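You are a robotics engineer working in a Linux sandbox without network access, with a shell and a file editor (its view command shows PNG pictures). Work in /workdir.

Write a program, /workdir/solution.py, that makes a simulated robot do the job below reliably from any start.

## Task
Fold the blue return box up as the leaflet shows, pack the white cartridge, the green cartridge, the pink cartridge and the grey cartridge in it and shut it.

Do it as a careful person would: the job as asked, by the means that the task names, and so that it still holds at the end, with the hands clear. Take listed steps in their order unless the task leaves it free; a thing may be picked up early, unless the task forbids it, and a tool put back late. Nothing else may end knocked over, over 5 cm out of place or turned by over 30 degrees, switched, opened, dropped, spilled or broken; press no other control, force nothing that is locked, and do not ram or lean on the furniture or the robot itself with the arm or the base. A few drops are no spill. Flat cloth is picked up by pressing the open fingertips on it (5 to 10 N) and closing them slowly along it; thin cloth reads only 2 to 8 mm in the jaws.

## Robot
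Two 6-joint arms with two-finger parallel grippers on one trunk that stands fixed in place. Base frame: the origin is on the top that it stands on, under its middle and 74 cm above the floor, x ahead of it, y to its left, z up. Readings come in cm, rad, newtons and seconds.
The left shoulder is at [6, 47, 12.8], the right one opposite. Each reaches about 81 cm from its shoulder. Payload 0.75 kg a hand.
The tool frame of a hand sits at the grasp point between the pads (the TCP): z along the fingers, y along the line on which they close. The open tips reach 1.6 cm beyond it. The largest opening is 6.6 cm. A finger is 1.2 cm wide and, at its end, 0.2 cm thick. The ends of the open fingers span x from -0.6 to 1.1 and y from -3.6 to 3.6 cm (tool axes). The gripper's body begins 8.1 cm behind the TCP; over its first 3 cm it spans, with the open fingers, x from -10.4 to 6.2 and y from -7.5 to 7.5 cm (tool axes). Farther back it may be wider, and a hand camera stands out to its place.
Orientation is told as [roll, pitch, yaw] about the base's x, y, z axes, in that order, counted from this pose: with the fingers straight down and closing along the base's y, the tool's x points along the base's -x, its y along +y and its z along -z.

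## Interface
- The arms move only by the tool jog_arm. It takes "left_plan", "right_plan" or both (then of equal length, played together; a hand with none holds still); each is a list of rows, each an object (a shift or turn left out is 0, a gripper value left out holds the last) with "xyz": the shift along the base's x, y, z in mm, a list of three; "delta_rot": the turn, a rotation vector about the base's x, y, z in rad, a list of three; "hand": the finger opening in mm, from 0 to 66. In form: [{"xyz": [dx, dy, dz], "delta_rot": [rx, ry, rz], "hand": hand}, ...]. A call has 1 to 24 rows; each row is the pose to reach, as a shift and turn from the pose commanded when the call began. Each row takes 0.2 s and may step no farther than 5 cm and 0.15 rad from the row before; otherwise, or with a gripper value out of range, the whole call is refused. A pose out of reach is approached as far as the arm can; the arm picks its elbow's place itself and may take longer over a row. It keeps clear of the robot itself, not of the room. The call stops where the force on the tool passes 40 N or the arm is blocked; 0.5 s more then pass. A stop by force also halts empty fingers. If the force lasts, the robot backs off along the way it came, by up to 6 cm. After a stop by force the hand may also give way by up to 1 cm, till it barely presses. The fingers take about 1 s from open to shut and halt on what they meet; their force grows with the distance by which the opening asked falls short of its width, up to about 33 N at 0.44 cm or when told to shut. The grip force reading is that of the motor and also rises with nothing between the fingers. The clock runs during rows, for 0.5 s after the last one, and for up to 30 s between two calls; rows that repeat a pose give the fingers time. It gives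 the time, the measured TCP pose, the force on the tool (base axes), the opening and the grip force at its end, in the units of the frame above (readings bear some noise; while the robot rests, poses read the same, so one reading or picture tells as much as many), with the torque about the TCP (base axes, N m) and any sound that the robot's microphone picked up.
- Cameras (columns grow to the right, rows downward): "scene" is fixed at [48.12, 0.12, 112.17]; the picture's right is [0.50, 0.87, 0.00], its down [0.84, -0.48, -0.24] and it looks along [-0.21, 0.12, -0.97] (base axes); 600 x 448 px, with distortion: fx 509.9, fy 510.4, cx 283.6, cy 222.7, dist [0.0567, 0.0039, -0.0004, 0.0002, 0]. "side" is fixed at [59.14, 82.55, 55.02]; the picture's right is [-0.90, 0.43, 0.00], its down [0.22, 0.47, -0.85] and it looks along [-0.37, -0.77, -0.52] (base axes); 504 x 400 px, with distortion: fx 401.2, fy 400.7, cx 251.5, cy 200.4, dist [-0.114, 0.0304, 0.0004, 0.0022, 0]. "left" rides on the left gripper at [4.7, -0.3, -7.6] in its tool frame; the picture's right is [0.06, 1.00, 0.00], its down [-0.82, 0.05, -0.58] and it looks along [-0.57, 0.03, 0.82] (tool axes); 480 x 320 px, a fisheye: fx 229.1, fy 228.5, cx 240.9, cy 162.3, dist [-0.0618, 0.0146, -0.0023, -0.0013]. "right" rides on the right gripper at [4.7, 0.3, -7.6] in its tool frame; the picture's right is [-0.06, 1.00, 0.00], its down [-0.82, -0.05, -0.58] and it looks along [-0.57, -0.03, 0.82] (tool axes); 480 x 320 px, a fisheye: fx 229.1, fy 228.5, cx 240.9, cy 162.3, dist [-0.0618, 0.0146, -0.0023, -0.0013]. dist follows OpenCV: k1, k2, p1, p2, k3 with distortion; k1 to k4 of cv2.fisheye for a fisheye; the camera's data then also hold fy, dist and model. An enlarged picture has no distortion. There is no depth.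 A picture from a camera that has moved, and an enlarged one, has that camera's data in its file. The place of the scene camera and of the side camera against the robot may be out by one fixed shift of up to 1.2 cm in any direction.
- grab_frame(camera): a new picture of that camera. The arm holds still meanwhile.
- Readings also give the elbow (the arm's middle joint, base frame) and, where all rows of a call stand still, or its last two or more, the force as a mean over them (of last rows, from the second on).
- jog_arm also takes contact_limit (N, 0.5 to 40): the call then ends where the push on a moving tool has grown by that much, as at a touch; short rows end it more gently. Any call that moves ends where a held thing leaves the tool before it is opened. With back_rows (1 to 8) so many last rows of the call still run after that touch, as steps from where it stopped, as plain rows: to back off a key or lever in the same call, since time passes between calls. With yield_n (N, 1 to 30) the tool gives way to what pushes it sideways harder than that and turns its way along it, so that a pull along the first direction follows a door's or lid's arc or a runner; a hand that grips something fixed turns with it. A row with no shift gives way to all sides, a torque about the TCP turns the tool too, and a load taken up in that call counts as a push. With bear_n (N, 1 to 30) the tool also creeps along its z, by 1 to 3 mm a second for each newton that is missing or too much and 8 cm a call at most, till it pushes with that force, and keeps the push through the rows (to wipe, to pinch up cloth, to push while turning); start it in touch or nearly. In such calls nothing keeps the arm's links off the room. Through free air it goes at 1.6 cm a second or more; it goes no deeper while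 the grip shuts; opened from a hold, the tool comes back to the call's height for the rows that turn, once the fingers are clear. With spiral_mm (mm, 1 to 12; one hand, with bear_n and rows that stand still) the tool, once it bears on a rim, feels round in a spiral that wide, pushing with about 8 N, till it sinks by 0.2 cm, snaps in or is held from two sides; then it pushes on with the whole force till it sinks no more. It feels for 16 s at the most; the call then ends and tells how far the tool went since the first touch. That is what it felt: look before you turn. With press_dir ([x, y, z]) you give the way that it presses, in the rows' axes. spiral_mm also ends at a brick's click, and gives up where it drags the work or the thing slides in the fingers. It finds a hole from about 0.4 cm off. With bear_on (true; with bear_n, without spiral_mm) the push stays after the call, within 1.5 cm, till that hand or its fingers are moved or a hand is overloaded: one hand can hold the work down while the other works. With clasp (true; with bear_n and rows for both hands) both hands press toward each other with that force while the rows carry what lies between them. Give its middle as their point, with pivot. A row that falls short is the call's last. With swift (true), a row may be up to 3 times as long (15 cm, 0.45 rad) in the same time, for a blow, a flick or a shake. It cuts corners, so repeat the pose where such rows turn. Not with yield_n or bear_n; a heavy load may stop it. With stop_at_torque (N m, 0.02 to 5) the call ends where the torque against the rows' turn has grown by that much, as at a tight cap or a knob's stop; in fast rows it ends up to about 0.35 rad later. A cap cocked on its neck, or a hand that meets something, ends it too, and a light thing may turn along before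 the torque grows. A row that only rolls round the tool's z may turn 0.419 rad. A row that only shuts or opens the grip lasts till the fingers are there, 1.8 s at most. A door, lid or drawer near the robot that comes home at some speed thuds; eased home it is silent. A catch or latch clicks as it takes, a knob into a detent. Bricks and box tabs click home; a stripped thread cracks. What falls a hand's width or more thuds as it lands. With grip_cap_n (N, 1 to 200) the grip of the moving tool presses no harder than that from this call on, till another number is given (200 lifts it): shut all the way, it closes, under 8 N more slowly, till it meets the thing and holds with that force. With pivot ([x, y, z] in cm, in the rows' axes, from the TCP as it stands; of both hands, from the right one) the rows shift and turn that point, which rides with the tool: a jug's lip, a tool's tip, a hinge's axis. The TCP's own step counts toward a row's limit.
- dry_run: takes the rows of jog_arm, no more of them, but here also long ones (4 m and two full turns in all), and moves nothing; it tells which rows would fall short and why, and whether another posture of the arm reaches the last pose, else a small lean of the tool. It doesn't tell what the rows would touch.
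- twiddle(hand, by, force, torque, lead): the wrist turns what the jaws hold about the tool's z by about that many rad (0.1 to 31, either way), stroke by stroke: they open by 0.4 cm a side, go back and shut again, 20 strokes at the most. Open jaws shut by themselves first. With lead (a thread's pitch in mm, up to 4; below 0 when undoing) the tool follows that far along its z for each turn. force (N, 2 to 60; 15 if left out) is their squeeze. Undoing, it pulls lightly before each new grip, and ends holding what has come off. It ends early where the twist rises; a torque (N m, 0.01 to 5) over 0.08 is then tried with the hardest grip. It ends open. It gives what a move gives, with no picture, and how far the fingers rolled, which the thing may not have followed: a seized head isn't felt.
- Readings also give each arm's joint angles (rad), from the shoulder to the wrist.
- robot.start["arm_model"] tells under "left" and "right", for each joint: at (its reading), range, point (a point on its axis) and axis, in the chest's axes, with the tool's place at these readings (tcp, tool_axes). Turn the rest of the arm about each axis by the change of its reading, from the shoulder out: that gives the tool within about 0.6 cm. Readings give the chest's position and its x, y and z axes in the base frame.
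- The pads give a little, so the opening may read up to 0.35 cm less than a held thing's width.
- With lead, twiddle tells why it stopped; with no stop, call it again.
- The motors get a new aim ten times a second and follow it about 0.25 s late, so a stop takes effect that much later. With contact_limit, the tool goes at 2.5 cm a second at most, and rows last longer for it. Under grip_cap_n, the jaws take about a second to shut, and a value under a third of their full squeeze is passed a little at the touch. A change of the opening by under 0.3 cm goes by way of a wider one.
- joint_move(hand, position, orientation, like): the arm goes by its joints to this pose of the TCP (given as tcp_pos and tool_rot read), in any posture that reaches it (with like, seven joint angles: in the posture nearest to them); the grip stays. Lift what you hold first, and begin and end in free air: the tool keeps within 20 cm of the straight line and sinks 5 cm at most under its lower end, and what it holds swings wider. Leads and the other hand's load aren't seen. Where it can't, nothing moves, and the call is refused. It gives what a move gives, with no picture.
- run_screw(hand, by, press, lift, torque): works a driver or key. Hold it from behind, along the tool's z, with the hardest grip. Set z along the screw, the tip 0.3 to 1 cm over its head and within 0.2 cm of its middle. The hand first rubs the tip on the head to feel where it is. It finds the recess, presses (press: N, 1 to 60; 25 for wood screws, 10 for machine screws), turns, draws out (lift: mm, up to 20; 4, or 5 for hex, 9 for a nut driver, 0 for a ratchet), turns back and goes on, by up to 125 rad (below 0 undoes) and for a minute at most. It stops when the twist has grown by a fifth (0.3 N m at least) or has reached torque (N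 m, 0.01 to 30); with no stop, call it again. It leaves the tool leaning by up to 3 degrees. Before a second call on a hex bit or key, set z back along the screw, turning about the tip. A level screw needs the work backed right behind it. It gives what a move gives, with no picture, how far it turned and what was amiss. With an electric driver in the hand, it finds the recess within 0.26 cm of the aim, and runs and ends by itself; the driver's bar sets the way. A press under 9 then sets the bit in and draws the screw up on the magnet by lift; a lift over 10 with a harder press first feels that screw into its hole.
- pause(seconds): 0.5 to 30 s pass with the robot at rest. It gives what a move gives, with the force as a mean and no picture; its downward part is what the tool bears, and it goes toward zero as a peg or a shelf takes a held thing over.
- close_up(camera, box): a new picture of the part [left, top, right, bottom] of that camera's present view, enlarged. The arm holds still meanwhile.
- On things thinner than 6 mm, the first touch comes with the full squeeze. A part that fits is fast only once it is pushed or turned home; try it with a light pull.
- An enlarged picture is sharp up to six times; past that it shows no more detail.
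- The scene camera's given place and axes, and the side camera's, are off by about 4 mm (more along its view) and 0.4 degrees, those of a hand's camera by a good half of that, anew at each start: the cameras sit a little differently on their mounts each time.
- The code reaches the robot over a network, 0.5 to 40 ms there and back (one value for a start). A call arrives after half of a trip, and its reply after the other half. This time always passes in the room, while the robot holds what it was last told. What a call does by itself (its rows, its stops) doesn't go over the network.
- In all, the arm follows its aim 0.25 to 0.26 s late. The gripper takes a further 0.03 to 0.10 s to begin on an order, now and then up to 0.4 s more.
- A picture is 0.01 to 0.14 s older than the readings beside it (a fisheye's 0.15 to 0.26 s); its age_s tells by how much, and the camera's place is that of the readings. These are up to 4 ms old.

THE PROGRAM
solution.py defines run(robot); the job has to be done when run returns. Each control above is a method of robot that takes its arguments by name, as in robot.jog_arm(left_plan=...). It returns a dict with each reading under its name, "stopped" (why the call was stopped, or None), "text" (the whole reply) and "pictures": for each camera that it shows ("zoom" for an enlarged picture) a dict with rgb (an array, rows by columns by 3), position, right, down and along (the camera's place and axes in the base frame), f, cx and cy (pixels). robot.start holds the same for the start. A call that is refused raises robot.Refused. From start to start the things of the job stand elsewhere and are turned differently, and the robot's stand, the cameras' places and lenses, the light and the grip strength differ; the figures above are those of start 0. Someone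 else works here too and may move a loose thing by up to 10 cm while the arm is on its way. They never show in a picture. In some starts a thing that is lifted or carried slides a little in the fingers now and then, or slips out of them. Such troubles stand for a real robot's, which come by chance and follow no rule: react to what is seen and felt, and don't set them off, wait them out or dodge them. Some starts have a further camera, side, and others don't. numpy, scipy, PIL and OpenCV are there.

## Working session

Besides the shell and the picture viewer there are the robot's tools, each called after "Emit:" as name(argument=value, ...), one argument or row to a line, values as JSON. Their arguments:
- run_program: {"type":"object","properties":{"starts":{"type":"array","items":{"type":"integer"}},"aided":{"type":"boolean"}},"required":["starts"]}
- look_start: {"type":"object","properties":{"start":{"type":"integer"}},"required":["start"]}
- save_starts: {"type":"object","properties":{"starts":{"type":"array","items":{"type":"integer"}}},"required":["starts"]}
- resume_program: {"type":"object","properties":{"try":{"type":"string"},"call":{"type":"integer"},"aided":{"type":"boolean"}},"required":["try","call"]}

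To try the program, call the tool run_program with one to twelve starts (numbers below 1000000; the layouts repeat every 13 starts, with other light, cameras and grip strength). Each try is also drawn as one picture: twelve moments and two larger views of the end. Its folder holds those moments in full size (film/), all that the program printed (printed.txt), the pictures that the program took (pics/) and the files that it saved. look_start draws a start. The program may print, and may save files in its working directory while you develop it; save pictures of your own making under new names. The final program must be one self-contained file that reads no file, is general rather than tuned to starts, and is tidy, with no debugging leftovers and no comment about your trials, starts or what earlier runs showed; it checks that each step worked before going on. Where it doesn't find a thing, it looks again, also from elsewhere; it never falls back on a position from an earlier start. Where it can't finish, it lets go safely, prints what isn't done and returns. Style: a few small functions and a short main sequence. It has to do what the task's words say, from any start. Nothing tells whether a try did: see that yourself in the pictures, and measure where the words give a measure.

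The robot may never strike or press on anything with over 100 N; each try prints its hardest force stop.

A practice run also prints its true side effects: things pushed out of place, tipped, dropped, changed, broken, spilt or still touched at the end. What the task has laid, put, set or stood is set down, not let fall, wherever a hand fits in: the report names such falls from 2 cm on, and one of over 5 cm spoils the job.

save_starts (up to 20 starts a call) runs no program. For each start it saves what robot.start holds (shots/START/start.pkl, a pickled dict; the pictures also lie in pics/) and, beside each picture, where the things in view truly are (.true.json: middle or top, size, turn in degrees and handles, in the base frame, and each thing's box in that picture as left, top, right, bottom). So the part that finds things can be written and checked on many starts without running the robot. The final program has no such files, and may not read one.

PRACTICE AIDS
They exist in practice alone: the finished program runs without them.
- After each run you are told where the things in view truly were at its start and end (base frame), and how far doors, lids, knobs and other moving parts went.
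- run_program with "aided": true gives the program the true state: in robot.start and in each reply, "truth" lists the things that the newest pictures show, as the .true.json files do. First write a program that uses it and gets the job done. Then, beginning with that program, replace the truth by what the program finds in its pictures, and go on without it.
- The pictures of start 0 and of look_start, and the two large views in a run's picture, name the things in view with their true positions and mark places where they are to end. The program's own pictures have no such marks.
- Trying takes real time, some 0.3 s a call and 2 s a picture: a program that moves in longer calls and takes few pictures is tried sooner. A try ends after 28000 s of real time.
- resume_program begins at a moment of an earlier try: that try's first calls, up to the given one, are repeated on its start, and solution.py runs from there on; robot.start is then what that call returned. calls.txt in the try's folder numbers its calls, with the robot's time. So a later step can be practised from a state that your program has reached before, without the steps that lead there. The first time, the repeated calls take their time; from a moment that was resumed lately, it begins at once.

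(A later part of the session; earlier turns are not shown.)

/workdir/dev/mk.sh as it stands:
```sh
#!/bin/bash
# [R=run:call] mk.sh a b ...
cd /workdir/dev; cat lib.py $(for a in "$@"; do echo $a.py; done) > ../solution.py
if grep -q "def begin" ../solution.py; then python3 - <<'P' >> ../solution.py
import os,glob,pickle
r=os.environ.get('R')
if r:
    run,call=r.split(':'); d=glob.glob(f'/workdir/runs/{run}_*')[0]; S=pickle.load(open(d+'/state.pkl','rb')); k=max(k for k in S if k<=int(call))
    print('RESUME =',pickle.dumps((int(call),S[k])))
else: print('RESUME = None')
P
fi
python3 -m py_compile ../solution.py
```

```bash
cd /workdir; cat dev/n/3_steps.py dev/n/4_main.py dev/n/dbg.py dev/n/mk.sh
```

```text
# ---------------------------------------------------------------- moves that many steps share

END = {LEFT: 1, RIGHT: -1}  # the end of the box, along u, at which each hand works


def check(condition, trouble):
    if not condition:
        raise Failed(trouble)


def park(bot, side):
    bot.swing(side, (np.array([26, 42 * END[side], 24.]), aimed(-Z, X)))


def approach(bot, side, pose, gap, raised=False, via=9 * Z):
    """Brings a hand to pose(box), in free air, and looks at the box from there; again if it has moved."""
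    bot.swing(side, shifted(pose(bot.box), via), raised)
    bot.look()
    for _ in range(3):
        bot.move(side, [shifted(pose(bot.box), via), pose(bot.box)], gap)
        bot.settle(side)
        if bot.look(side) < 1.5:
            return bot.box
        bot.shift(side, via)
    raise Failed("the box does not stay in place")


def release(bot, side, gap=4.):
    """Lets go of a wall held from above."""
    bot.grip(side, gap)
    bot.shift(side, 7 * Z, 11 * Z + 14 * END[side] * Y + 3 * X)


def hold_front(bot, side):
    """Grips the front wall from above, which stands it upright."""
    def pose(box, up=0):
        outward = END[side] * box.U
        return backed((box(3 * END[side], -6.65, 4.4), aimed(slope(-outward, 78), outward)), up)
    box = approach(bot, side, lambda box: shifted(pose(box, 5.5), -.6 * box.V), 4.4, via=5 * Z + 8 * END[side] * Y)
    bot.move(side, [shifted(pose(box), -.6 * box.V)], step=1)
    bot.play({side: line(bot.arms[side].aim, pose(box), rows=5)}, {side: np.linspace(3.6, 1, 5)})
    if not .1 < bot.grip(side) < .6:
        release(bot, side)
        raise Failed("the front wall is not in the jaws")
    bot.expect({"front": 90})


def drag(bot, side, x, y):
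    """Slides the box, by the wall that this hand holds, to a place square to the robot, and holds it down there."""
    bot.look()
    box, goal, (p, R) = bot.box, Box(x, y, 90), bot.arms[side].aim
    turn = goal.R @ box.R.T
    bot.move(side, [(p + .3 * Z, R), (goal.origin + turn @ (p - box.origin) + .3 * Z, turn @ R)], step=.8)
    bot.box = Box(*goal.place, box.folds)
    bot.bear(side, 10, bear_on=True)
    bot.look()
    check(np.linalg.norm(bot.box.origin - goal.origin) < 3, "the box did not slide to its place")


def pry(bot, side, edge, inward, R):
    """Bends a flat flap up: a fingertip on the table is pushed against its edge and raised."""
    bot.move(side, [tip_at(edge - .8 * inward + .9 * Z, R, OPEN)])
    bot.bear(side, 2)
    bot.shift(side, 1.2 * inward, step=.3)
    bot.play({side: [bot.arms[side].aim] * 6}, {side: np.linspace(5.5, .3, 6)})
    bot.shift(side, 1.5 * inward + 2.2 * Z, step=.4)
    bot.shift(side, -5.5 * inward + .5 * Z, step=1)


# ---------------------------------------------------------------- getting ready

HOME = Box(27, -16, 90)


def find_blank(bot):
    view = bot.scene_view()
    bot.box, count = track([view], search(view, Box(25, 0, 0), range(0, 360, 4)))
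    check(count > 120, "the flat box is not in sight")


def on_blank(box, side, z):
    """The pose in which a hand's shut fingers press on its end of the flat blank."""
    if side == LEFT:
        return tip_at(box(15, 0, z), aimed(slope(-Y, 72), X))
    return tip_at(box(-21, 0, z), aimed(slope(Y, 80), -Y + .3 * X))


def square_up(bot):
    """Both hands press on the ends of the blank and slide it to where it is folded."""
    for side in (RIGHT, LEFT):
        bot.swing(side, on_blank(bot.box, side, 14))
    bot.look()
    box = bot.box
    for side in SIDES:
        bot.move(side, [on_blank(box, side, 14), on_blank(box, side, 3.5)], 0)
        bot.settle(side)
        bot.move(side, [on_blank(box, side, 1.5)])
        bot.bear(side, 4, 10)
    way = [Box(*box.place + (HOME.place - box.place) * [share**.7, share**.7, share]) for share in np.linspace(0, 1, 21)]
    bot.play({side: [shifted(bot.arms[side].aim, on_blank(place, side, 0)[0] - on_blank(box, side, 0)[0])
                     for place in way] for side in SIDES}, bear_n=4, press_dir=[0, 0, -1])
    for side in SIDES:
        bot.shift(side, 3 * Z, 13 * Z, gap=OPEN)
    park(bot, LEFT)
    bot.box = HOME
    bot.look()
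    check(np.all(np.abs(bot.box.place - HOME.place) < [2, 2.5, 6]), "the flat box did not slide to its place")


def calibrate_scene(bot):
    """Finds how far the scene camera's height is out, from the size of the blank."""
    view = bot.scene_view(bot.box.rim()[0], 4)

    def world(values):
        return Box(*values[:3]), [View(view.picture, (view.eye + values[3] * Z, view.axes))]
    values, _ = fit(world, [*bot.box.place, 0], [2, 2, 6, 2], (.8, .4))
    bot.box, bot.scene_rise = Box(*values[:3]), bot.scene_rise + values[3]


def calibrate(bot, side):
    """Finds an arm's errors by looking at the blank in several postures."""
    out, shots = END[side] * Y, []
    for dip, mount, far, high, raised in ((90, X, 7, 12, False), (70, -X, 5, 12, False), (30, -out - Z, 13, 16, False),
                                          (35, X, 17, 9, False), (70, out, 7, 12, False), (50, Z, 12, 12, True)):
        try:
            bot.swing(side, tip_at(27 * X - 5 * Y + far * out + high * Z, aimed(slope(-out, dip), mount)), raised)
        except bot.robot.Refused:
            continue
        shots.append(bot.shot(side))
    check(bot.look() < .5, "the box was moved while the arm measured it")
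    errors, count = arm_errors(shots, bot.box)
    check(len(shots) > 3 and count > 500, f"the {side} hand's camera does not see the box")
    bot.arms[side].errors = errors
    bot.arms[side].learn()


def hold_blank(bot):
    box = approach(bot, RIGHT, lambda box: on_blank(box, RIGHT, 4), 0)
    bot.move(RIGHT, [on_blank(box, RIGHT, 1)])
    bot.bear(RIGHT, 6, bear_on=True)


# ---------------------------------------------------------------- folding the box

WALL = {1: "back", -1: "front"}  # by their side along v


def ear_grip(box, wall, angle):
    """The left hand's pose on a wall's ear as the wall folds; the ear's bend keeps the gripper off the table."""
    bend = np.radians(np.interp(angle, [0, 45, 90, 175], [42, 42, 5, -36]))
    skew = np.radians(np.interp(angle, [30, 80], [-14 if wall < 0 else -3, 21]))
    up, inner = slope(wall * box.V, -angle), slope(wall * box.V, -angle - 90)
    ear = np.cos(bend) * box.U + np.sin(bend) * inner
    return box(10.47, wall * 6.65, .15) + 4.1 * up + 2.8 * ear, aimed(-np.cos(skew) * ear - np.sin(skew) * up, up)


def fold_wall(bot, wall):
    """Folds the front or back wall by its ear, far enough past upright that it springs back to nearly that."""
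    def axes(box):
        return aimed(slope(-box.U, 33) - .15 * (wall < 0) * box.V, wall * box.V)
    name, ear = WALL[wall], (WALL[wall] + " ear", 1)
    box = approach(bot, LEFT, lambda box: tip_at(box(18, wall * 9.4, 3), axes(box), OPEN), OPEN, True, 9 * Z + 3 * Y)
    pry(bot, LEFT, box(16.83, wall * 9.4, 0), -box.U, axes(box))
    bot.look(LEFT, unsure={ear: range(0, 41, 4)})
    box = bot.box
    hold = ear_grip(box, wall, 0)
    below = backed(hold, -TIP)[0] * [1, 1, 0]
    bot.move(LEFT, [tip_at(below + 8 * box.U + 2 * Z, hold[1], 4), tip_at(below + 7 * box.U + .9 * Z, hold[1], 4)], 4)
    bot.settle(LEFT)
    bot.move(LEFT, [tip_at(below + .6 * box.U + .8 * Z, hold[1], 4)], step=.8)
    bot.play({LEFT: line(bot.arms[LEFT].aim, hold, rows=6)}, {LEFT: np.linspace(3.4, 0, 6)})
    gripped = bot.grip(LEFT) > .1
    if gripped:
        bot.play({LEFT: [ear_grip(box, wall, angle) for angle in range(5, 156, 5)]})
        if wall < 0:
            bot.bear(LEFT, 18, 8)
        bot.play({LEFT: [ear_grip(box, wall, angle) for angle in range(150, 89, -5)]})
        bot.expect({name: 78, ear: 0} | ({"lid": 0, "tuck": 0} if wall > 0 else {}))
    bot.grip(LEFT, 3)
    bot.shift(LEFT, 7 * box.U + 3 * Z, 12 * box.U + 8 * Z)
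    check(gripped, f"the {name} wall's ear is not in the jaws")
    bot.look(LEFT, unsure={name: range(0, 96, 2)})
    check(bot.box.folds[name] > 60, f"the {name} wall does not stand")


def ears(end, angle):
    return {(name + " ear", end): angle for name in WALL.values()}


def push_ears(bot, side):
    """Sweeps both ears of an end inward, past square, with the shut fingers."""
    def pose(box, u, v, z):
        return tip_at(box(END[side] * u, v, z), aimed(slope(-END[side] * box.U, 38), Z))
    box = approach(bot, side, lambda box: pose(box, 21, -8, 6), 0, True, 6 * Z + 3 * END[side] * Y)
    way = (19, 10.5, 4), (14.3, 10.3, 3.3), (14, 6, 3.3), (12, 4, 3.5), (9.5, 4, 3.5), (7.5, 5, 3.5), (9, 3.5, 4), (19, 2, 5)
    bot.move(side, [pose(box, u, wall * v, z) for wall in (-1, 1) for u, v, z in way] + [pose(box, 21, 0, 10)], step=1.5)
    bot.expect(ears(END[side], 65))
    bot.look(side, unsure={"back": range(56, 91, 2)} | ears(END[side], range(0, 101, 4)))


def at_end(box, side, u, z, dip, gap):
    """The pose for working on an end wall, by the place of the outer fingertip."""
    outward = END[side] * box.U
    return tip_at(box(END[side] * u, -.5, z), aimed(slope(-outward, dip), -box.V), gap, outward - Z)


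def raise_end(bot, side):
    """Pries up the flap at an end and lifts it against the ears, so that it stays off the table."""
    end = END[side]
    box = approach(bot, side, lambda box: at_end(box, side, 25, 3, 33, OPEN), OPEN)
    pry(bot, side, box(end * 24.05, 0, 0), -end * box.U, at_end(box, side, 0, 0, 33, 0)[1])
    bot.look(side, unsure={("inner", end): range(0, 41, 4)})
    box = bot.box
    bot.move(side, [at_end(box, side, 26, 3, 36, OPEN)], OPEN)
    bot.move(side, [at_end(box, side, 25.5, 1.1, 36, OPEN)])
    bot.settle(side)
    arc = [(10.8 + 8.2 * np.cos(angle), .15 + 8.2 * np.sin(angle)) for angle in np.radians([5, 30, 55, 75, 92, 65])]
    bot.follow(side, [(u, z, 36, OPEN) for u, z in [(25.5, 1.1), (22, .9), *arc, (20, 4), (26, 5)]],
               lambda *key: at_end(box, side, *key))
    bot.expect({("outer", end): 25, ("top", end): 10, ("inner", end): 15})
    bot.look(side, unsure={("outer", end): range(0, 61, 3)})
    bot.shift(side, 8 * Z + 3 * end * Y)


def lie_across_ears(bot):
    """The right hand's open fingers pull the back wall upright by its ear, and hold both walls down by their ears."""
    def pose(box, v, z):
        R = aimed(slope(box.U, 12), Z)
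        return box(-11.7, v, z) - R @ [1.2, 0, -.9], R
    box = bot.box
    bot.move(RIGHT, [shifted(pose(box, 2, 9.5), -7 * box.U), pose(box, 3.6, 9.3)], 6)
    bot.settle(RIGHT)
    bot.move(RIGHT, [pose(box, 3.6, 7.9)])
    bot.bear(RIGHT, 2)
    start = bot.arms[RIGHT].aim
    bot.play({RIGHT: line(start, shifted(start, -4.5 * box.V - .9 * Z), .35)}, bear_n=3, press_dir=[0, 0, -1])
    bot.bear(RIGHT, 7, bear_on=True)
    bot.look(unsure={"back": range(60, 95, 2)})


def crease_ears(bot, side):
    """Presses each ear of an end almost flat against its wall, so that it springs back to square."""
    end = END[side]

    def pose(box, wall, u, v, z=3.3):
        return tip_at(box(end * u, wall * v, z), aimed(slope(box.V, 55 if wall > 0 else 90), -box.V))
    box = approach(bot, side, lambda box: pose(box, -1, 15.5, 1.5, 10), 0, via=5 * Z + 3 * end * Y)
    for wall in (-1, 1):
        bot.move(side, [pose(box, wall, 15.5, 1.5, 12), pose(box, wall, 15.5, 1.5, 8)])
        bot.settle(side)
        bot.move(side, [pose(box, wall, u, v) for u, v in ((15.5, 1.5), (10.5, 2.4), (8.3, 3.3), (7, 4.4), (6.7, 5))], step=1)
        bot.move(side, [pose(box, wall, 6.7, 3.5), pose(box, wall, 6.7, 2.5, 9), pose(box, wall, 6.7, 2.5, 12)], step=1.5)
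    bot.move(side, [pose(box, 1, 20, -2, 14)])
    bot.expect(ears(end, 90))
    bot.look(side, unsure=ears(end, range(40, 121, 4)))


def roll_end(bot, side):
    """Stands an end's outer wall up, rolls its inner wall over the ears and squeezes the two together."""
    end, arm = END[side], bot.arms[side]
    box = approach(bot, side, lambda box: at_end(box, side, 26, 3.6, 35, 1), 1)
    keys = [(26, 3.6, 35, 1), (20, 3.7, 35, 1.2), (17.9, 3.8, 35, 4.3), (14, 3.9, 35, 5.5), (11.5, 3.7, 35, 5.5),
            (11.4, 3.7, 55, 4.6), (11.9, 4.5, 75, 4.2), (12, 4.3, 85, 3.9), (12, 3.5, 90, 3.6), (11.8, 2.5, 90, 3),
            (11.5, 2, 90, 2.3), (11.2, 2, 90, 1.4)]
    bot.clicked = False
    for a, b in zip(keys, keys[1:]):
        stopped = bot.follow(side, [a, b], lambda *key: at_end(box, side, *key))
        check(not stopped and np.linalg.norm(arm.pose[0] - arm.aim[0]) < 1.5, "the inner wall does not go in")
    bot.grip(side, .92)
    bot.shift(side, -Z, step=.1)
    bot.grip(side, 2.5)
    bot.shift(side, 9 * Z)
    bot.expect({("outer", end): 90, ("top", end): 80, ("inner", end): 98} | ears(end, 90))
    press_home(bot, side)


def press_home(bot, side):
    """Presses on the top of a rolled end wall till its tabs click into the base."""
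    box = bot.box
    R = aimed(-Z, END[side] * box.U)
    bot.move(side, [tip_at(box(END[side] * 10.4, -1, 10), R, finger=Z)], 3)
    bot.settle(side)
    bot.shift(side, -2.4 * Z)
    bot.bear(side, 8, 10)
    bot.shift(side, 4 * Z)
    check(bot.clicked, "the tabs have not clicked")


def hold_end(bot):
    """The left hand, which is over the finished end wall, grips it."""
    bot.look(LEFT)
    box = bot.box
    pose = box(10.45, -.5, 4.4), aimed(-Z, -box.V)
    bot.move(LEFT, [backed(pose, 6)], 3)
    bot.settle(LEFT)
    bot.move(LEFT, [pose], step=1)
    check(.5 < bot.grip(LEFT) < 1.4, "the end wall is not in the jaws")


def fold_box(bot):
    hold_blank(bot)
    calibrate(bot, LEFT)
    fold_wall(bot, 1)
    fold_wall(bot, -1)
    bot.shift(RIGHT, 12 * Z)
    hold_front(bot, RIGHT)
    bot.bear(RIGHT, 8, bear_on=True)
    push_ears(bot, LEFT)
    raise_end(bot, LEFT)
    park(bot, LEFT)
    drag(bot, RIGHT, 28, -4)
    release(bot, RIGHT)
    hold_front(bot, LEFT)
    bot.bear(LEFT, 10, bear_on=True)
    push_ears(bot, RIGHT)
    lie_across_ears(bot)
    release(bot, LEFT)
    crease_ears(bot, LEFT)
    roll_end(bot, LEFT)
    hold_end(bot)
    bot.shift(RIGHT, 4 * Z, 8 * Z - 8 * Y)
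    drag(bot, LEFT, 27, 4)
    crease_ears(bot, RIGHT)
    raise_end(bot, RIGHT)
    roll_end(bot, RIGHT)
    bot.shift(RIGHT, 3 * Z - 20 * Y)
    release(bot, LEFT, 3)


def run(robot):
    bot = Worker(robot)
    find_blank(bot)
    square_up(bot)
    calibrate_scene(bot)
    calibrate(bot, RIGHT)
    fold_box(bot)


# ================================================================ DEBUG
import pickle, functools, traceback, copy
np.set_printoptions(precision=2, suppress=True, linewidth=200)
D = {"n": 0, "truth": {}, "off": np.zeros(3), "looks": [], "states": {}, "depth": 0}
NAMES = {"front wall": "front", "back wall": "back", "lid": "lid", "tuck flap": "tuck"}
for _s, _e in (("left", -1), ("right", 1)):
    for _a, _b in (("outer wall", "outer"), ("wall top", "top"), ("inner wall", "inner"), ("front ear", "front ear"), ("back ear", "back ear"), ("lid wing", "wing")):
        NAMES[_s + " " + _a] = (_b, _e)
def short(k): return k[0].upper() if isinstance(k, str) else "".join(w[0] for w in k[0].split()) + "+-"[k[1] < 0]
def log(*a): print(D["n"], *a, file=open("log.txt", "a"))
_call = Bot.call
def dbg_call(s, name, **kw):
    D["n"] += 1
    try: r = _call(s, name, **kw)
    except Exception as e:
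        log("REFUSED", name, str(e)[:150]); raise
    for t in r.get("truth") or []: D["truth"][t["name"].replace("blue return box ", "")] = t | {"n": D["n"]}
    if "left_tcp_pos" in r: D["last"] = r
    if name in ("jog_arm", "joint_move", "pause"):
        for l in r.get("text", "").split("\n"):
            if l.strip() and not re.match(r"t:|left_|right_|chest|(left|right) joints allow", l): log("  !", l[:170])
    return r
Bot.call = dbg_call
def true_state(since):
    T = {k: t for k, t in D["truth"].items() if t["n"] > since}
    t = T.get("blue return box")
    return (np.array([*t["centre"][:2], t["yaw"]]) if t else None), {NAMES[k]: t["now"] for k, t in T.items() if k in NAMES and "now" in t}, (t or {}).get("tilt")
_sv, _hv, _look = Worker.scene_view, Worker.hand_view, Worker.look
def sv(s, *a, **k):
    v = _sv(s, *a, **k); D.setdefault("views", []).append(v); return v
def hv(s, *a, **k):
    v = _hv(s, *a, **k); D.setdefault("views", []).append(v); return v
def pack_view(v): return ({k: (cv2.imencode(".png", x)[1] if k == "rgb" else x) for k, x in v.picture.items()}, v.eye, v.axes)
def look(s, *sides, unsure=None):
    n0, before = D["n"], s.box; D["views"] = []
    r = _look(s, *sides, unsure=unsure)
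    place, folds, tilt = true_state(n0)
    if place is not None and not s.box.folds and not s.arms[LEFT].errors.any(): D["off"] = (s.box.place - place) * [1, 1, 0]
    err = "" if place is None else f"err {(s.box.place - place - D['off']).round(1)}" + (f" tilt {tilt}" if tilt else "")
    log("   look", "".join(x[0] for x in sides), s.box.place.round(1), err, " ".join(f"{short(k)}={v:.0f}" + (f"/{folds[k]:.0f}" if k in folds else "") for k, v in s.box.folds.items()),
        " ".join(f"{short(k)}=/{v:.0f}" for k, v in folds.items() if k not in s.box.folds and abs(v) > 3))
    pickle.dump({"n": D["n"], "step": D.get("step"), "views": [pack_view(v) for v in D["views"]], "before": (before.place, before.folds), "after": (s.box.place, s.box.folds), "unsure": unsure,
                 "truth": (place, folds), "off": D["off"]}, open("looks.pkl", "ab"))
    return r
Worker.scene_view, Worker.hand_view, Worker.look = sv, hv, look
_grip, _bear, _play = Bot.grip, Bot.bear, Bot.play
def state(s, h):
    a = s.arms[h]; b = s.box
    return f"{h[0]} tip {((a.pose[0] + a.pose[1] @ [.25, 0, TIP] - b.origin) @ b.R).round(1)} F {np.round(D['last'][h + '_ft_force'])} gap {a.gap}"
def grip_(s, h, gap=0.):
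    r = _grip(s, h, gap); log("   grip", gap, state(s, h)); return r
def bear_(s, h, f, *a, **k):
    r = _bear(s, h, f, *a, **k); log("   bear", f, state(s, h)); return r
def play_(s, paths, *a, **k):
    r = _play(s, paths, *a, **k)
    for h in paths:
        e = s.arms[h].pose[0] - paths[h][-1][0]
        if np.linalg.norm(e) > 1. and "bear_n" not in k: log("   lag", (e @ s.box.R).round(1), state(s, h))
    return r
Bot.grip, Bot.bear, Bot.play = grip_, bear_, play_
def snap(bot):
    arms = {h: {k: v for k, v in vars(a).items()} for h, a in bot.arms.items()}
    D["states"][D["n"]] = copy.deepcopy({"arms": arms, "box": (bot.box.place, bot.box.folds) if bot.box else None, "off": D["off"],
                                         "more": {k: v for k, v in vars(bot).items() if k not in ("robot", "arms", "box", "scene")}})
    pickle.dump(D["states"], open("state.pkl", "wb"))
def traced(f):
    @functools.wraps(f)
    def g(bot, *a, **k):
        D["step"] = f.__name__ + str([x for x in a if not callable(x)]); snap(bot)
        log(">>", D["step"], "t", round(D.get("last", {}).get("t", 0)))
        try: return f(bot, *a, **k)
        except Failed as e:
            log("FAILED", f.__name__, e); raise
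        finally: snap(bot)
    return g
for _n in STEPS.split():
    if _n in globals(): globals()[_n] = traced(globals()[_n])
_run = run
def resumed(robot):
    bot = Worker(robot); D["n"], st = pickle.loads(RESUME); D["last"] = robot.start
    for h, a in bot.arms.items(): vars(a).update(st["arms"][h])
    bot.box = Box(*st["box"][0], st["box"][1]); D["off"] = st["off"]; vars(bot).update(st["more"]); bot.scene_view()
    return bot
def run(robot):
    try:
        if RESUME: rest(resumed(robot))
        else: _run(robot)
    except Failed as e: print("FAILED", D["n"], D.get("step"), e)
    except Exception: print(traceback.format_exc()[-700:])
#!/bin/bash
# mk.sh [clean] | [R=run_startS:call] mk.sh 'statements of rest(bot)'
cd /workdir/dev/n; cat [1-9]_*.py > ../../solution.py
if [ "$1" != clean ]; then
python3 - "$1" <<'P' >> ../../solution.py
import os,glob,pickle,sys,re
src=''.join(open(f).read() for f in sorted(glob.glob('[3-9]_*.py')))
names=[n for n in re.findall(r'^def (\w+)\(bot',src,re.M) if n not in ('approach','pry','park','attempt')]
print('\nSTEPS =',repr(' '.join(names)))
r=os.environ.get('R')
if r:
    run,call=r.split(':'); d=glob.glob(f'/workdir/runs/{run}*')[0]; S=pickle.load(open(d+'/state.pkl','rb'))
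    print('RESUME =',pickle.dumps((int(call),S[int(call)])))
    print('def rest(bot):\n'+''.join('    '+l+'\n' for l in sys.argv[1].split('\n')))
else: print('RESUME = None')
P
cat dbg.py >> ../../solution.py; fi
python3 -m py_compile ../../solution.py
```

```bash
cd /workdir; cat runs/066_start0/log.txt
```

```text
0 >> find_blank[] t 0
1 >> square_up[] t 0
4    look  [25.4 -9.6 68.8] err [ 0.   0.  -0.2]  
11    bear 4 l tip [14.9 -0.1  0.3] F [2. 0. 9.] gap 0.0
16    bear 4 r tip [-21.2   0.2   0.6] F [0. 1. 7.] gap 0.0
18    lag [-0.6  0.4 -1.2] l tip [ 8.3  1.3 12.1] F [-0.  2. -8.] gap 6.59
21    look  [ 26.8 -15.1  85.6] err [ 0.   0.  -0.4]  
21 >> calibrate_scene[] t 30
22 >> calibrate['right'] t 30
41    look  [ 27.  -14.9  85.6] err [ 0.   0.  -0.4]  
41 >> fold_box[] t 53
41 >> hold_blank[] t 53
43    look  [ 27.  -14.9  85.6] err [ 0.   0.  -0.4]  
51    look r [ 27.  -14.9  85.7] err [ 0.   0.  -0.3]  
53    bear 6 r tip [-21.    0.    0.5] F [ 0. -1. 13.] gap 0.0
53 >> calibrate['left'] t 67
72    look  [ 27.  -14.9  85.7] err [ 0.   0.  -0.3]  
72 >> fold_wall[1] t 90
74    look  [ 27.  -14.9  85.7] err [-0.  -0.  -0.3]  
79    look l [ 27.  -14.8  85.7] err [ 0.   0.  -0.3]  
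81    bear 2 l tip [15.6  9.3  3.2] F [-3.  9.  8.] gap 6.56
83    lag [ 0.5  0.1 -0.9] l tip [15.   9.4  2.2] F [-3. 14.  6.] gap 0.44
88    look l [ 27.  -16.3  86.7] err [-0.  -0.  -0.3] be+=21/19 
96    grip 0.0 l tip [11.3 10.3  1.2] F [ 0. -5.  1.] gap 0.23
100    grip 3 l tip [11.6  6.7  3.7] F [ 4. -7. -6.] gap 2.97
104    look l [ 27.  -16.   86.6] err [ 0.1 -0.1 -0.4] be+=4/3 B=69 L=1 T=1 
104 >> fold_wall[-1] t 137
106    look  [ 27.  -16.   86.7] err [ 0.  -0.1 -0.3] be+=4 B=69 L=1 T=1 
114    look l [ 27.  -16.   86.6] err [ 0.  -0.1 -0.4] be+=4 B=69 L=1 T=1 
116    bear 2 l tip [15.5 -9.4  3.2] F [-4.  5.  7.] gap 6.56
118    lag [ 1.4 -1.5 -0.9] l tip [ 15.8 -11.    2.4] F [ 0. 17.  4.] gap 0.29
119    lag [ 0.8 -1.2  0.2] l tip [ 13.6 -10.7   5.6] F [ 3.  8. -2.] gap 0.21
123    look l [ 27.3 -16.4  85.5] err [ 0.  -0.1  0.5] be+=4 B=67 L=1 T=1 fe+=24/23 
129   ! left hand out of reach, approached as far as the arm can: row 8 (row 8: joint 6 at its end (1 is at the shoulder); short by 0.9 cm and 0.017 rad)
131    grip 0.0 l tip [ 11.4 -11.1   1.1] F [-6. 12.  6.] gap 0.18
134    bear 18 l tip [11.5 -4.8  2.9] F [-5. 16. 26.] gap 0.39
135    lag [-0.3 -0.9  0.6] l tip [11.4 -7.4  4.2] F [-0.  4. 19.] gap 0.2
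136   ! stops so far: 1, the hardest at 40 N
136   ! stopped in row 1 (left hand): the force on the tool passed its limit at 40 N (the readings are from after the stop); the commanded pose is now the measured one
136    grip 3 l tip [11.6 -7.2  3.1] F [1. 0. 1.] gap 0.84
137   ! stops so far: 1, the hardest at 40 N
137    lag [-0.3 -0.6  2.3] l tip [23.3 -7.8 13.5] F [10. -8. -5.] gap 0.88
138   ! stops so far: 1, the hardest at 40 N
140    look l [ 28.  -16.4  83.9] err [ 0.  -0.  -0.1] be+=3 B=65 L=1 T=2 fe+=4/3 F=81 fe-=/-5
141   ! stops so far: 1, the hardest at 40 N
141 >> hold_front['right'] t 192
142   ! stops so far: 1, the hardest at 40 N
143    look  [ 28.  -16.4  83.9] err [ 0.2 -0.1 -0.1] be+=5 B=63 L=3 T=1 fe+=3/3 F=82/81 fe-=/-5
144   ! stops so far: 1, the hardest at 40 N
145   ! stops so far: 1, the hardest at 40 N
146   ! stops so far: 1, the hardest at 40 N
147   ! stops so far: 1, the hardest at 40 N
148   ! stops so far: 1, the hardest at 40 N
149   ! stops so far: 1, the hardest at 40 N
151    look r [ 28.  -16.4  83.8] err [ 0.1 -0.1 -0.2] be+=4 B=64/66 L=2 T=1 fe+=3/3 F=82/81 fe-=/-5
152   ! stops so far: 1, the hardest at 40 N
153   ! stops so far: 1, the hardest at 40 N
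154   ! stops so far: 1, the hardest at 40 N
154    grip 0.0 r tip [-2.5 -6.6  2.9] F [6. 4. 1.] gap 0.2
155   ! stops so far: 1, the hardest at 40 N
155    bear 8 r tip [-2.3 -6.8  2.9] F [ 4.  1. 15.] gap 0.21
155 >> push_ears['left'] t 207
156   ! stops so far: 1, the hardest at 40 N
157    look  [ 28.2 -16.2  83.8] err [ 0.1 -0.1 -0.2] be+=4 B=63/65 L=2 T=1 fe+=2/3 F=90/90 fe-=/-5
158   ! stops so far: 1, the hardest at 40 N
159   ! stops so far: 1, the hardest at 40 N
160   ! stops so far: 1, the hardest at 40 N
161   ! stops so far: 1, the hardest at 40 N
162   ! stops so far: 1, the hardest at 40 N
164    look l [ 28.1 -16.2  83.8] err [-0.  -0.  -0.2] be+=2 B=64/65 L=0 T=1 fe+=0/3 F=90/90 fe-=/-5
165   ! stops so far: 1, the hardest at 40 N
166   ! stops so far: 1, the hardest at 40 N
167   ! stops so far: 1, the hardest at 40 N
168   ! stops so far: 1, the hardest at 40 N
170    look l [ 28.1 -16.4  85.2] err [ 0.1 -0.1  0.2] be+=65/65 B=69/69 L=1 T=1 fe+=14/77 F=90/91 fe-=/-5
170 >> raise_end['left'] t 230
171   ! stops so far: 1, the hardest at 40 N
172    look  [ 28.1 -16.3  85.3] err [ 0.  -0.1  0.3] be+=66/65 B=68/69 L=1 T=1 fe+=-1/77 F=91/91 fe-=/-5
173   ! stops so far: 1, the hardest at 40 N
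174   ! stops so far: 1, the hardest at 40 N
175   ! stops so far: 1, the hardest at 40 N
176   ! stops so far: 1, the hardest at 40 N
177   ! stops so far: 1, the hardest at 40 N
178   ! stops so far: 1, the hardest at 40 N
180    look l [ 28.1 -16.3  85.3] err [ 0.  -0.1  0.3] be+=66/65 B=68/69 L=1 T=0 fe+=-1/77 F=91/91 fe-=/-5
181   ! stops so far: 1, the hardest at 40 N
182   ! stops so far: 1, the hardest at 40 N
182    bear 2 l tip [23.2  0.2  3.1] F [2. 0. 6.] gap 6.56
183   ! stops so far: 1, the hardest at 40 N
184   ! stops so far: 1, the hardest at 40 N
184    lag [ 0.7 -0.5 -0.7] l tip [22.7 -0.4  2.4] F [-2. 19.  6.] gap 0.47
185   ! stops so far: 1, the hardest at 40 N
186   ! stops so far: 1, the hardest at 40 N
187   ! stops so far: 1, the hardest at 40 N
189    look l [ 28.4 -16.6  85.1] err [ 0.  -0.1  0.1] be+=66/65 B=67/68 L=1 T=0 fe+=-1/77 F=91/92 i+=14/14 fe-=/-5
190   ! stops so far: 1, the hardest at 40 N
191   ! stops so far: 1, the hardest at 40 N
192   ! stops so far: 1, the hardest at 40 N
193   ! stops so far: 1, the hardest at 40 N
194   ! stops so far: 1, the hardest at 40 N
196    look l [ 28.4 -16.7  84.8] err [ 0.1 -0.1 -0.2] be+=65/65 B=60/61 L=2 T=1 fe+=8/88 F=91/91 i+=10/14 o+=38/37 t+=1/0 fe-=/-5
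197   ! stops so far: 1, the hardest at 40 N
198   ! stops so far: 1, the hardest at 40 N
198 >> drag['right', 28, -4] t 270
199    look  [ 28.4 -16.6  84.8] err [ 0.1 -0.1 -0.2] be+=66/65 B=60/61 L=2 T=1 fe+=7/88 F=91/91 i+=11 o+=37/37 t+=2 fe-=/-5
200   ! stops so far: 1, the hardest at 40 N
201   ! stops so far: 1, the hardest at 40 N
201    bear 10 r tip [-2.3 -6.9  2.9] F [ -7. -13.  13.] gap 0.18
202    look  [28.5 -3.7 88.4] err [ 0.  -0.   0.4] be+=66/65 B=60/61 L=2 T=2 fe+=6/88 F=91/91 i+=11 o+=37/37 t+=2 fe-=/-5
202 >> release['right'] t 277
203   ! stops so far: 1, the hardest at 40 N
203    lag [ 0.1  0.5 -1.4] r tip [-2.4 -5.9  1.5] F [2. 1. 3.] gap 4.0
203    grip 4.0 r tip [-2.4 -5.9  1.5] F [2. 1. 3.] gap 4.0
204   ! stops so far: 1, the hardest at 40 N
204    lag [ 0.   0.5 -1.3] r tip [-16.4  -9.3  12.6] F [10.  6.  0.] gap 4.0
204 >> hold_front['left'] t 282
205   ! stops so far: 1, the hardest at 40 N
206    look  [28.3 -3.6 88.3] err [0.1 0.  0.3] be+=66/65 B=60 L=1 T=2 fe+=9/78 F=95/81 i+=10/14 o+=37/37 t+=2/0 fe-=/-5
207   ! stops so far: 1, the hardest at 40 N
208   ! stops so far: 1, the hardest at 40 N
209   ! stops so far: 1, the hardest at 40 N
210   ! stops so far: 1, the hardest at 40 N
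212    look l [28.4 -3.7 88.1] err [ 0.2 -0.   0.1] be+=82/65 B=59 L=2 T=2 fe+=12/78 F=83/81 i+=7/14 o+=41/37 t+=-1/0 fe-=/-5
213   ! stops so far: 1, the hardest at 40 N
214   ! stops so far: 1, the hardest at 40 N
215   ! stops so far: 1, the hardest at 40 N
215    grip 0.0 l tip [ 2.5 -6.4  2.5] F [ 12. -18.   0.] gap 0.19
216   ! stops so far: 1, the hardest at 40 N
216    bear 10 l tip [ 2.2 -6.6  2.3] F [  7. -10.  11.] gap 0.19
216 >> push_ears['right'] t 296
217   ! stops so far: 1, the hardest at 40 N
218    look  [28.5 -4.  87.9] err [ 0.  -0.1 -0.1] be+=82/65 B=60/61 L=1 T=2 fe+=12/86 F=89/90 i+=8/14 o+=39/36 t+=-1/0 fe-=/-5
219   ! stops so far: 1, the hardest at 40 N
220   ! stops so far: 1, the hardest at 40 N
221   ! stops so far: 1, the hardest at 40 N
223    look r [28.4 -4.  87.9] err [-0.  -0.  -0.1] be+=79/65 B=60/61 L=1 T=0 fe+=7/86 F=89/90 i+=12 o+=35/36 t+=2/0 fe-=/-5
224   ! stops so far: 1, the hardest at 40 N
225   ! stops so far: 1, the hardest at 40 N
226   ! stops so far: 1, the hardest at 40 N
227   ! stops so far: 1, the hardest at 40 N
229    look r [28.8 -3.8 86.7] err [ 0.1 -0.  -0.3] be+=79/65 B=69/70 L=-0 T=1 fe+=5/87 F=91/91 i+=13 o+=31/33 t+=3 be-=65/65 fe-=-1/74 
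229 >> lie_across_ears[] t 319
230   ! stops so far: 1, the hardest at 40 N
231   ! stops so far: 1, the hardest at 40 N
232   ! stops so far: 1, the hardest at 40 N
233   ! stops so far: 1, the hardest at 40 N
234   ! stops so far: 1, the hardest at 40 N
235   ! stops so far: 1, the hardest at 40 N
235    bear 2 r tip [-9.1  3.7  7.5] F [ 1. -0.  6.] gap 6.04
236   ! stops so far: 1, the hardest at 40 N
237   ! stops so far: 1, the hardest at 40 N
237    bear 7 r tip [-8.8 -0.6  6.8] F [-12.  -4.  14.] gap 6.01
238    look  [28.9 -3.9 86.8] err [ 0.  -0.  -0.2] be+=97/74 B=91/91 L=0 T=1 fe+=0/77 F=91/91 i+=7 o+=9 t+=-4 be-=74/73 fe-=-1/72 
238 >> release['left'] t 334
239   ! stops so far: 1, the hardest at 40 N
239    lag [ 0.1 -0.1 -1.2] l tip [ 2.6 -6.2  1.1] F [-1.  3.  2.] gap 4.01
239    grip 4.0 l tip [ 2.6 -6.2  1.1] F [-1.  3.  2.] gap 4.01
240   ! stops so far: 1, the hardest at 40 N
240    lag [-0.  -0.2 -2.9] l tip [16.7 -8.5 10.4] F [ 12. -12.   1.] gap 4.01
240 >> crease_ears['left'] t 339
241   ! stops so far: 1, the hardest at 40 N
242    look  [28.9 -3.8 86.9] err [ 0.   0.  -0.1] be+=97 B=91/91 L=0 T=1 fe+=-0 F=88/88 i+=8/14 o+=8 t+=-3 be-=75/74 fe-=-0/72 
243   ! stops so far: 1, the hardest at 40 N
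244   ! stops so far: 1, the hardest at 40 N
245   ! stops so far: 1, the hardest at 40 N
246   ! stops so far: 1, the hardest at 40 N
247   ! stops so far: 1, the hardest at 40 N
248   ! stops so far: 1, the hardest at 40 N
250    look l [28.9 -3.8 87. ] err [ 0.  0. -0.] be+=100/74 B=91 L=-0 T=1 fe+=0/77 F=88 i+=10/14 o+=8 t+=-2/0 be-=75/75 fe-=-0/72 
251   ! stops so far: 1, the hardest at 40 N
252   ! stops so far: 1, the hardest at 40 N
253   ! stops so far: 1, the hardest at 40 N
254   ! stops so far: 1, the hardest at 40 N
255   ! stops so far: 1, the hardest at 40 N
256   ! stops so far: 1, the hardest at 40 N
257   ! stops so far: 1, the hardest at 40 N
258   ! stops so far: 1, the hardest at 40 N
259   ! stops so far: 1, the hardest at 40 N
260   ! stops so far: 1, the hardest at 40 N
261   ! stops so far: 1, the hardest at 40 N
262   ! stops so far: 1, the hardest at 40 N
263   ! stops so far: 1, the hardest at 40 N
264   ! stops so far: 1, the hardest at 40 N
264    lag [-0.1 -0.3  1.5] l tip [ 6.6  2.2 13.5] F [-17.  22.  -6.] gap 0.0
265   ! stops so far: 1, the hardest at 40 N
266   ! stops so far: 1, the hardest at 40 N
268    look l [28.9 -3.8 87. ] err [ 0.1  0.  -0. ] be+=83 B=90/91 L=0 T=1 fe+=87 F=87/87 i+=11/14 o+=15 t+=1 be-=75/75 fe-=-0/72 
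268 >> roll_end['left'] t 373
269   ! stops so far: 1, the hardest at 40 N
270    look  [28.9 -3.8 87. ] err [ 0.  0. -0.] be+=84 B=91/91 L=0/-0 T=1 fe+=88 F=87/87 i+=10/14 o+=17 t+=0 be-=75/75 fe-=0/72 
271   ! stops so far: 1, the hardest at 40 N
272   ! stops so far: 1, the hardest at 40 N
273   ! stops so far: 1, the hardest at 40 N
274   ! stops so far: 1, the hardest at 40 N
275   ! stops so far: 1, the hardest at 40 N
276   ! stops so far: 1, the hardest at 40 N
278    look l [29.  -3.9 86.9] err [ 0.  -0.  -0.1] be+=84 B=90/91 L=1 T=1 fe+=87 F=87/87 i+=6/14 o+=20 t+=-2/0 be-=76/75 fe-=-0/72 
279   ! stops so far: 1, the hardest at 40 N
280   ! stops so far: 1, the hardest at 40 N
281   ! stops so far: 1, the hardest at 40 N
282   ! stops so far: 1, the hardest at 40 N
283   ! stops so far: 1, the hardest at 40 N
284   ! stops so far: 1, the hardest at 40 N
285   ! stops so far: 1, the hardest at 40 N
285    lag [ 1.3 -1.2  0.1] l tip [11.4 -1.7  4.6] F [-5. 31.  7.] gap 3.99
285 FAILED roll_end the inner wall does not go in
285 FAILED fold_box the inner wall does not go in
```

```bash
cd /workdir; cat runs/066_start5/log.txt; ls runs/066_start0 runs/066_start0/film; ls runs/066_start0/pics | tail -30; cat dev/z.sh dev/m.py
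```

```text
0 >> find_blank[] t 0
1 >> square_up[] t 0
4    look  [24.1 -3.5 99.4] err [0.  0.  0.4]  
11    bear 4 l tip [15.1 -0.   0.5] F [ 2. -2. 11.] gap 0.03
18    bear 4 r tip [-20.9   0.    0.4] F [ 1. -1. 10.] gap 0.0
20    lag [-0.1 -0.1 -1.3] l tip [ 1.9 -3.3 12.2] F [-0. -0. -8.] gap 6.57
21    lag [-0.4  0.5 -0.9] r tip [-33.4   2.4  12.4] F [ 2. -1. -8.] gap 6.54
23    look  [ 27.1 -15.3  91.5] err [0.  0.  0.5]  
23 >> calibrate_scene[] t 31
24 >> calibrate['right'] t 31
43    look  [ 27.  -15.3  91.5] err [0.  0.  0.5]  
43 >> fold_box[] t 55
43 >> hold_blank[] t 55
45    look  [ 27.  -15.3  91.5] err [0.  0.  0.5]  
53    look r [ 27.  -15.3  91.4] err [0.  0.  0.4]  
55    bear 6 r tip [-21.1   0.1   0.7] F [ 0. -3. 11.] gap 0.01
55 >> calibrate['left'] t 69
74    look  [ 27.  -15.2  91.6] err [0.  0.  0.6]  
74 >> fold_wall[1] t 93
76    look  [ 27.  -15.2  91.6] err [-0.  -0.   0.6]  
83    look l [ 27.  -15.2  91.7] err [-0.  -0.   0.7]  
85    bear 2 l tip [15.7  9.3  3.2] F [-2. 10.  6.] gap 6.53
92    look l [ 27.1 -16.6  92.7] err [-0.  -0.  -0.3] be+=21/19 
97    grip 0.0 l tip [11.4 10.4  0.9] F [-1. -6.  4.] gap 0.2
101    grip 3 l tip [11.7  6.5  3.8] F [-0.  0.  2.] gap 3.0
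105    look l [ 27.2 -16.3  92.2] err [ 0.1 -0.   0.2] be+=4/3 B=68 L=1 T=31 
105 >> fold_wall[-1] t 138
107    look  [ 27.2 -16.3  92.2] err [0.1 0.  0.2] be+=3 B=68 L=0 T=31 
115    look l [ 27.2 -16.3  92.2] err [0.  0.  0.2] be+=3 B=68 L=-0 T=31 
117    bear 2 l tip [15.7 -9.5  3.2] F [0. 1. 7.] gap 6.57
119    lag [ 1.3 -1.4 -1. ] l tip [ 15.8 -11.    2.1] F [ 1. 16.  6.] gap 0.27
120    lag [ 0.8 -1.2 -0.1] l tip [ 13.8 -10.8   5.3] F [ 4.  9. -0.] gap 0.18
121    lag [ 0.4  0.1 -0.9] l tip [18.9 -9.4  4.9] F [  8. -10.  -6.] gap 0.2
124    look l [ 27.5 -16.8  91.1] err [ 0.  -0.1  0.1] be+=3 B=66 L=0 T=33 fe+=22/21 
130   ! left hand out of reach, approached as far as the arm can: row 8 (row 8: joint 6 at its end (1 is at the shoulder); short by 0.8 cm and 0.0 rad)
130    lag [ 1.5  0.3 -0.3] l tip [ 12.2 -10.8   2. ] F [-5.  8.  5.] gap 3.99
132    grip 0.0 l tip [ 11.6 -11.3   1.2] F [-7. 16. 11.] gap 0.19
134    lag [ 0.1 -0.8  0.8] l tip [11.7 -4.8  3. ] F [ 8. -5. -3.] gap 0.38
135    bear 18 l tip [11.5 -5.2  2.8] F [-4. 17. 22.] gap 0.38
136    lag [-0.2 -1.   0.5] l tip [11.6 -7.5  4. ] F [ 1.  6. 20.] gap 0.23
137    grip 3 l tip [11.6 -7.   2.8] F [ 4.  4. 15.] gap 2.99
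138    lag [ 0.   0.9 -3.7] l tip [23.9 -5.5  7.8] F [ 9. -9. -6.] gap 2.99
141    look l [ 27.8 -16.5  90. ] err [ 0. -0.  0.] be+=3 B=63 L=2 T=39 fe+=3/3 F=81 fe-=/-6
142 >> hold_front['right'] t 194
144    look  [ 27.8 -16.6  89.7] err [ 0.1 -0.1 -0.3] be+=3/3 B=64 L=0 T=40 fe+=3/3 F=81/81 fe-=/-6
148    look r [ 27.8 -16.6  89.6] err [ 0.  -0.1 -0.4] be+=3/3 B=65/65 L=-0 T=40 fe+=3/3 F=81/81 fe-=/-6
151    grip 0.0 r tip [-2.4 -6.5  2.4] F [ 9.  7. -0.] gap 0.16
152    bear 8 r tip [-2.2 -6.8  2.3] F [ 3.  1. 13.] gap 0.17
152 >> push_ears['left'] t 206
154    look  [ 28.  -16.3  89. ] err [-0.1 -0.   0. ] be+=3 B=64/64 L=-1 T=41 fe+=3/3 F=90/90 fe-=/-6
162    look l [ 28.  -16.3  89. ] err [-0.  -0.1  0. ] be+=2 B=63/64 L=-0 T=37 fe+=3/3 F=90/90 fe-=/-6
168    look l [ 27.9 -16.6  90.8] err [ 0.  -0.1 -0.2] be+=66/66 B=69/69 L=-0 T=1 fe+=-1/75 F=92/91 fe-=/-6
168 >> raise_end['left'] t 229
170    look  [ 28.  -16.5  90.8] err [-0.1 -0.1 -0.2] be+=67/66 B=69/69 L=-0 T=1 fe+=-2/75 F=95/91 fe-=/-6
177    look l [ 28.  -16.5  90.8] err [-0.1 -0.1 -0.2] be+=67/66 B=68/69 L=0 T=1 fe+=-2/75 F=96/91 fe-=/-6
179    bear 2 l tip [23.   0.1  3.1] F [-0.  2.  8.] gap 6.57
181    lag [ 0.7 -0.2 -0.9] l tip [22.5 -0.1  2.1] F [-9. 24.  5.] gap 0.42
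186    look l [ 28.2 -16.8  90.6] err [ 0.  -0.1 -0.4] be+=66/66 B=67/67 L=-0 T=1 fe+=-1/75 F=94/92 i+=15/15 fe-=/-6
197    look l [ 28.3 -16.7  90.6] err [-0.1 -0.1  0.6] be+=66/66 B=60/61 L=0 T=1 fe+=2/88 F=92/91 i+=9/16 o+=40/40 t+=6/1 fe-=/-6
199 >> drag['right', 28, -4] t 273
200    look  [ 28.3 -16.7  90.6] err [-0.1 -0.1  0.6] be+=66/66 B=61/61 L=-0 T=1 fe+=2/88 F=106/92 i+=13 o+=35/40 t+=9 fe-=/-6
202    bear 10 r tip [-2.4 -6.9  2.3] F [ -6. -15.  13.] gap 0.18
203    look  [28.3 -3.7 88.7] err [-0.1 -0.  -0.3] be+=66/66 B=61/61 L=-1 T=2 fe+=5/88 F=105/92 i+=15 o+=32/40 t+=11 fe-=/-6
203 >> release['right'] t 280
204    lag [ 0.1  0.6 -1.2] r tip [-2.4 -6.   1.1] F [-1.  0.  3.] gap 4.0
204    grip 4.0 r tip [-2.4 -6.   1.1] F [-1.  0.  3.] gap 4.0
205    lag [ 0.1  0.3 -1.5] r tip [-16.4  -9.6  11.7] F [10.  8. -1.] gap 4.0
205 >> hold_front['left'] t 284
207    look  [29.1 -3.7 88.6] err [ 0.9 -0.   0.6] be+=68/66 B=51 L=9 T=3 fe+=3/76 F=114/81 i+=15/16 o+=32/40 t+=11/1 fe-=/-6
215    look l [28.5 -3.7 88.8] err [0.3 0.  0.8] be+=68/66 B=57 L=3 T=2 fe+=2/76 F=100/81 i+=9/16 o+=41/40 t+=5/1 fe-=/-6
218    grip 0.0 l tip [ 2.3 -6.5  3.3] F [ 10. -14.   0.] gap 0.22
219    bear 10 l tip [ 2.  -6.7  3.2] F [  8. -13.  13.] gap 0.22
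219 >> push_ears['right'] t 301
221    look  [28.6 -4.1 88.7] err [-0.  -0.  -0.3] be+=66/66 B=60/60 L=-0 T=2 fe+=2/86 F=90/90 i+=11/16 o+=32/35 t+=7/1 fe-=/-6
229    look r [28.5 -4.2 88.5] err [-0.2 -0.1 -0.5] be+=66/66 B=61/60 L=-1 T=2 fe+=2/87 F=89/91 i+=15 o+=26/35 t+=11/1 fe-=/-6
235    look r [29.  -3.8 86.8] err [-0.2 -0.  -0.2] be+=66/66 B=69/69 L=-1 T=1 fe+=2/88 F=93/92 i+=18 o+=19/33 t+=13 be-=68/67 fe-=-2/74 
235 >> lie_across_ears[] t 326
242    bear 2 r tip [-9.   3.7  7.7] F [-3. -3.  6.] gap 6.04
244    bear 7 r tip [-8.6 -0.7  6.9] F [-11.  -2.  12.] gap 5.99
245    look  [29.1 -3.9 87. ] err [-0.  -0.1  0. ] be+=71/71 B=91/91 L=0 T=1 fe+=2/86 F=106/92 i+=6 o+=8 t+=2 be-=75/76 fe-=-4/73 
245 >> release['left'] t 342
246    lag [ 0.1 -0.1 -1.2] l tip [ 2.6 -6.1  2. ] F [ 3. -3.  4.] gap 4.0
246    grip 4.0 l tip [ 2.6 -6.1  2. ] F [ 3. -3.  4.] gap 4.0
247    lag [ 0.1 -0.  -3.2] l tip [16.7 -8.3 11. ] F [ 12. -12.   1.] gap 4.0
247 >> crease_ears['left'] t 348
249    look  [29.2 -3.9 87.1] err [ 0.  -0.1  0.1] be+=70 B=92/91 L=-2 T=2 fe+=10 F=107/89 i+=5/16 o+=9 t+=1 be-=76/78 fe-=-4/73 
257    look l [29.2 -3.8 87.1] err [ 0.1 -0.   0.1] be+=69/71 B=92 L=-3 T=2 fe+=2/75 F=109 i+=5 o+=8/4 t+=0/1 be-=75/78 fe-=3/73 
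263    lag [-0.1 -0.1 -1.1] l tip [ 6.6 -2.6 10.9] F [-0.  3. -8.] gap 0.03
270    lag [-0.1 -0.1  1.4] l tip [ 6.6  2.4 13.4] F [-17.  23.  -6.] gap 0.03
274    look l [29.5 -3.6 86.2] err [0.1 0.2 0.2] be+=85 B=90/91 L=0 T=1 fe+=88 F=106/87 i+=9/16 o+=13 t+=6 be-=74/76 fe-=-11/72 
274 >> roll_end['left'] t 381
276    look  [29.5 -3.8 86.2] err [0.1 0.  0.2] be+=88 B=91/91 L=-2/-0 T=2 fe+=86 F=107/87 i+=4/16 o+=19 t+=2 be-=75/76 fe-=-4/72 
283    look l [29.5 -3.7 86.1] err [0.1 0.1 0.1] be+=88 B=90/91 L=1 T=1 fe+=89 F=92/87 i+=1/16 o+=23 t+=0/1 be-=75/76 fe-=2/72 
284    lag [-0.3 -0.1  1.3] l tip [19.3 -0.6  5.5] F [-10.  10.  16.] gap 1.35
291    lag [-0.4  0.2  1. ] l tip [ 9.8 -0.4  4.5] F [-10.  15.  10.] gap 3.59
292    lag [-0.5  0.4  1. ] l tip [ 9.7 -0.2  3.5] F [ 2. -9. 20.] gap 3.11
293    lag [-0.8  0.4  1.5] l tip [ 9.5 -0.2  3.5] F [  2. -10.  21.] gap 2.38
293 FAILED roll_end the inner wall does not go in
293 FAILED fold_box the inner wall does not go in
runs/066_start0:
calls.txt
film
film.png
log.txt
looks.pkl
pics
printed.txt
solution.py
state.pkl

runs/066_start0/film:
00_0s.png
01_20s.png
02_43s.png
03_63s.png
04_86s.png
05_112s.png
06_143s.png
07_178s.png
08_226s.png
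09_265s.png
10_332s.png
11_394s.png
246_zoom.json
246_zoom.png
253_zoom.json
253_zoom.png
257_right.json
257_right.png
258_zoom.json
258_zoom.png
264_right.json
264_right.png
265_zoom.json
265_zoom.png
275_zoom.json
275_zoom.png
279_zoom.json
279_zoom.png
286_left.json
286_left.png
287_zoom.json
287_zoom.png
306_left.json
306_left.png
307_zoom.json
307_zoom.png
309_zoom.json
309_zoom.png
316_left.json
316_left.png
317_zoom.json
317_zoom.png
#!/bin/bash
# z.sh N cols size : montage of last N zoom pictures of the last run
cd /workdir; d=$(ls -d runs/* | tail -1); dev/m.py last $2 $3 $(ls $d/pics | grep "${4:-zoom}.png" | tail -$1 | sed 's/.png//')
#!/usr/bin/env python3
# m.py [run-prefix|last] cols size pattern...   -> view/a.png
import sys,glob,os,cv2
sys.path.insert(0,'/workdir/dev')
from util import mont
r=sys.argv[1]
d=sorted(glob.glob('/workdir/runs/*'),key=lambda s:int(os.path.basename(s).split('_')[0]))[-1] if r=='last' else glob.glob(f'/workdir/runs/{r}_*')[0]
cols,size=int(sys.argv[2]),int(sys.argv[3])
fs=[]
for p in sys.argv[4:]:
    fs+=sorted(glob.glob(f'{d}/{p}.png' if '/' in p else f'{d}/pics/{p}.png'))
cv2.imwrite(os.environ.get('O','/workdir/view/a.png'),mont([cv2.imread(f) for f in fs],cols,size or None,[os.path.basename(f)[:-4] for f in fs]))
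print(d,len(fs))
```

```bash
cd /workdir; sed -i 's/(left|right) joints allow"/(left|right) joints allow|stops so far"/' dev/n/dbg.py; cat runs/066_start0/printed.txt | head -40; tail -22 runs/066_start0/calls.txt | cut -c1-200
```

```text
FAILED 285 roll_end['left'] the inner wall does not go in
264 370.5 s jog_arm
265 372.0 s jog_arm
266 373.1 s pause
267 373.1 s grab_frame
268 373.1 s close_up
269 376.4 s joint_move
270 376.4 s close_up
271 378.1 s jog_arm
272 379.1 s jog_arm
273 380.1 s jog_arm
274 381.0 s jog_arm
275 381.9 s jog_arm
276 382.9 s pause
277 383.0 s grab_frame
278 383.0 s close_up
279 385.3 s jog_arm
280 386.6 s jog_arm
281 388.0 s jog_arm
282 389.4 s jog_arm
283 391.2 s jog_arm
284 393.0 s jog_arm
285 394.4 s jog_arm
```

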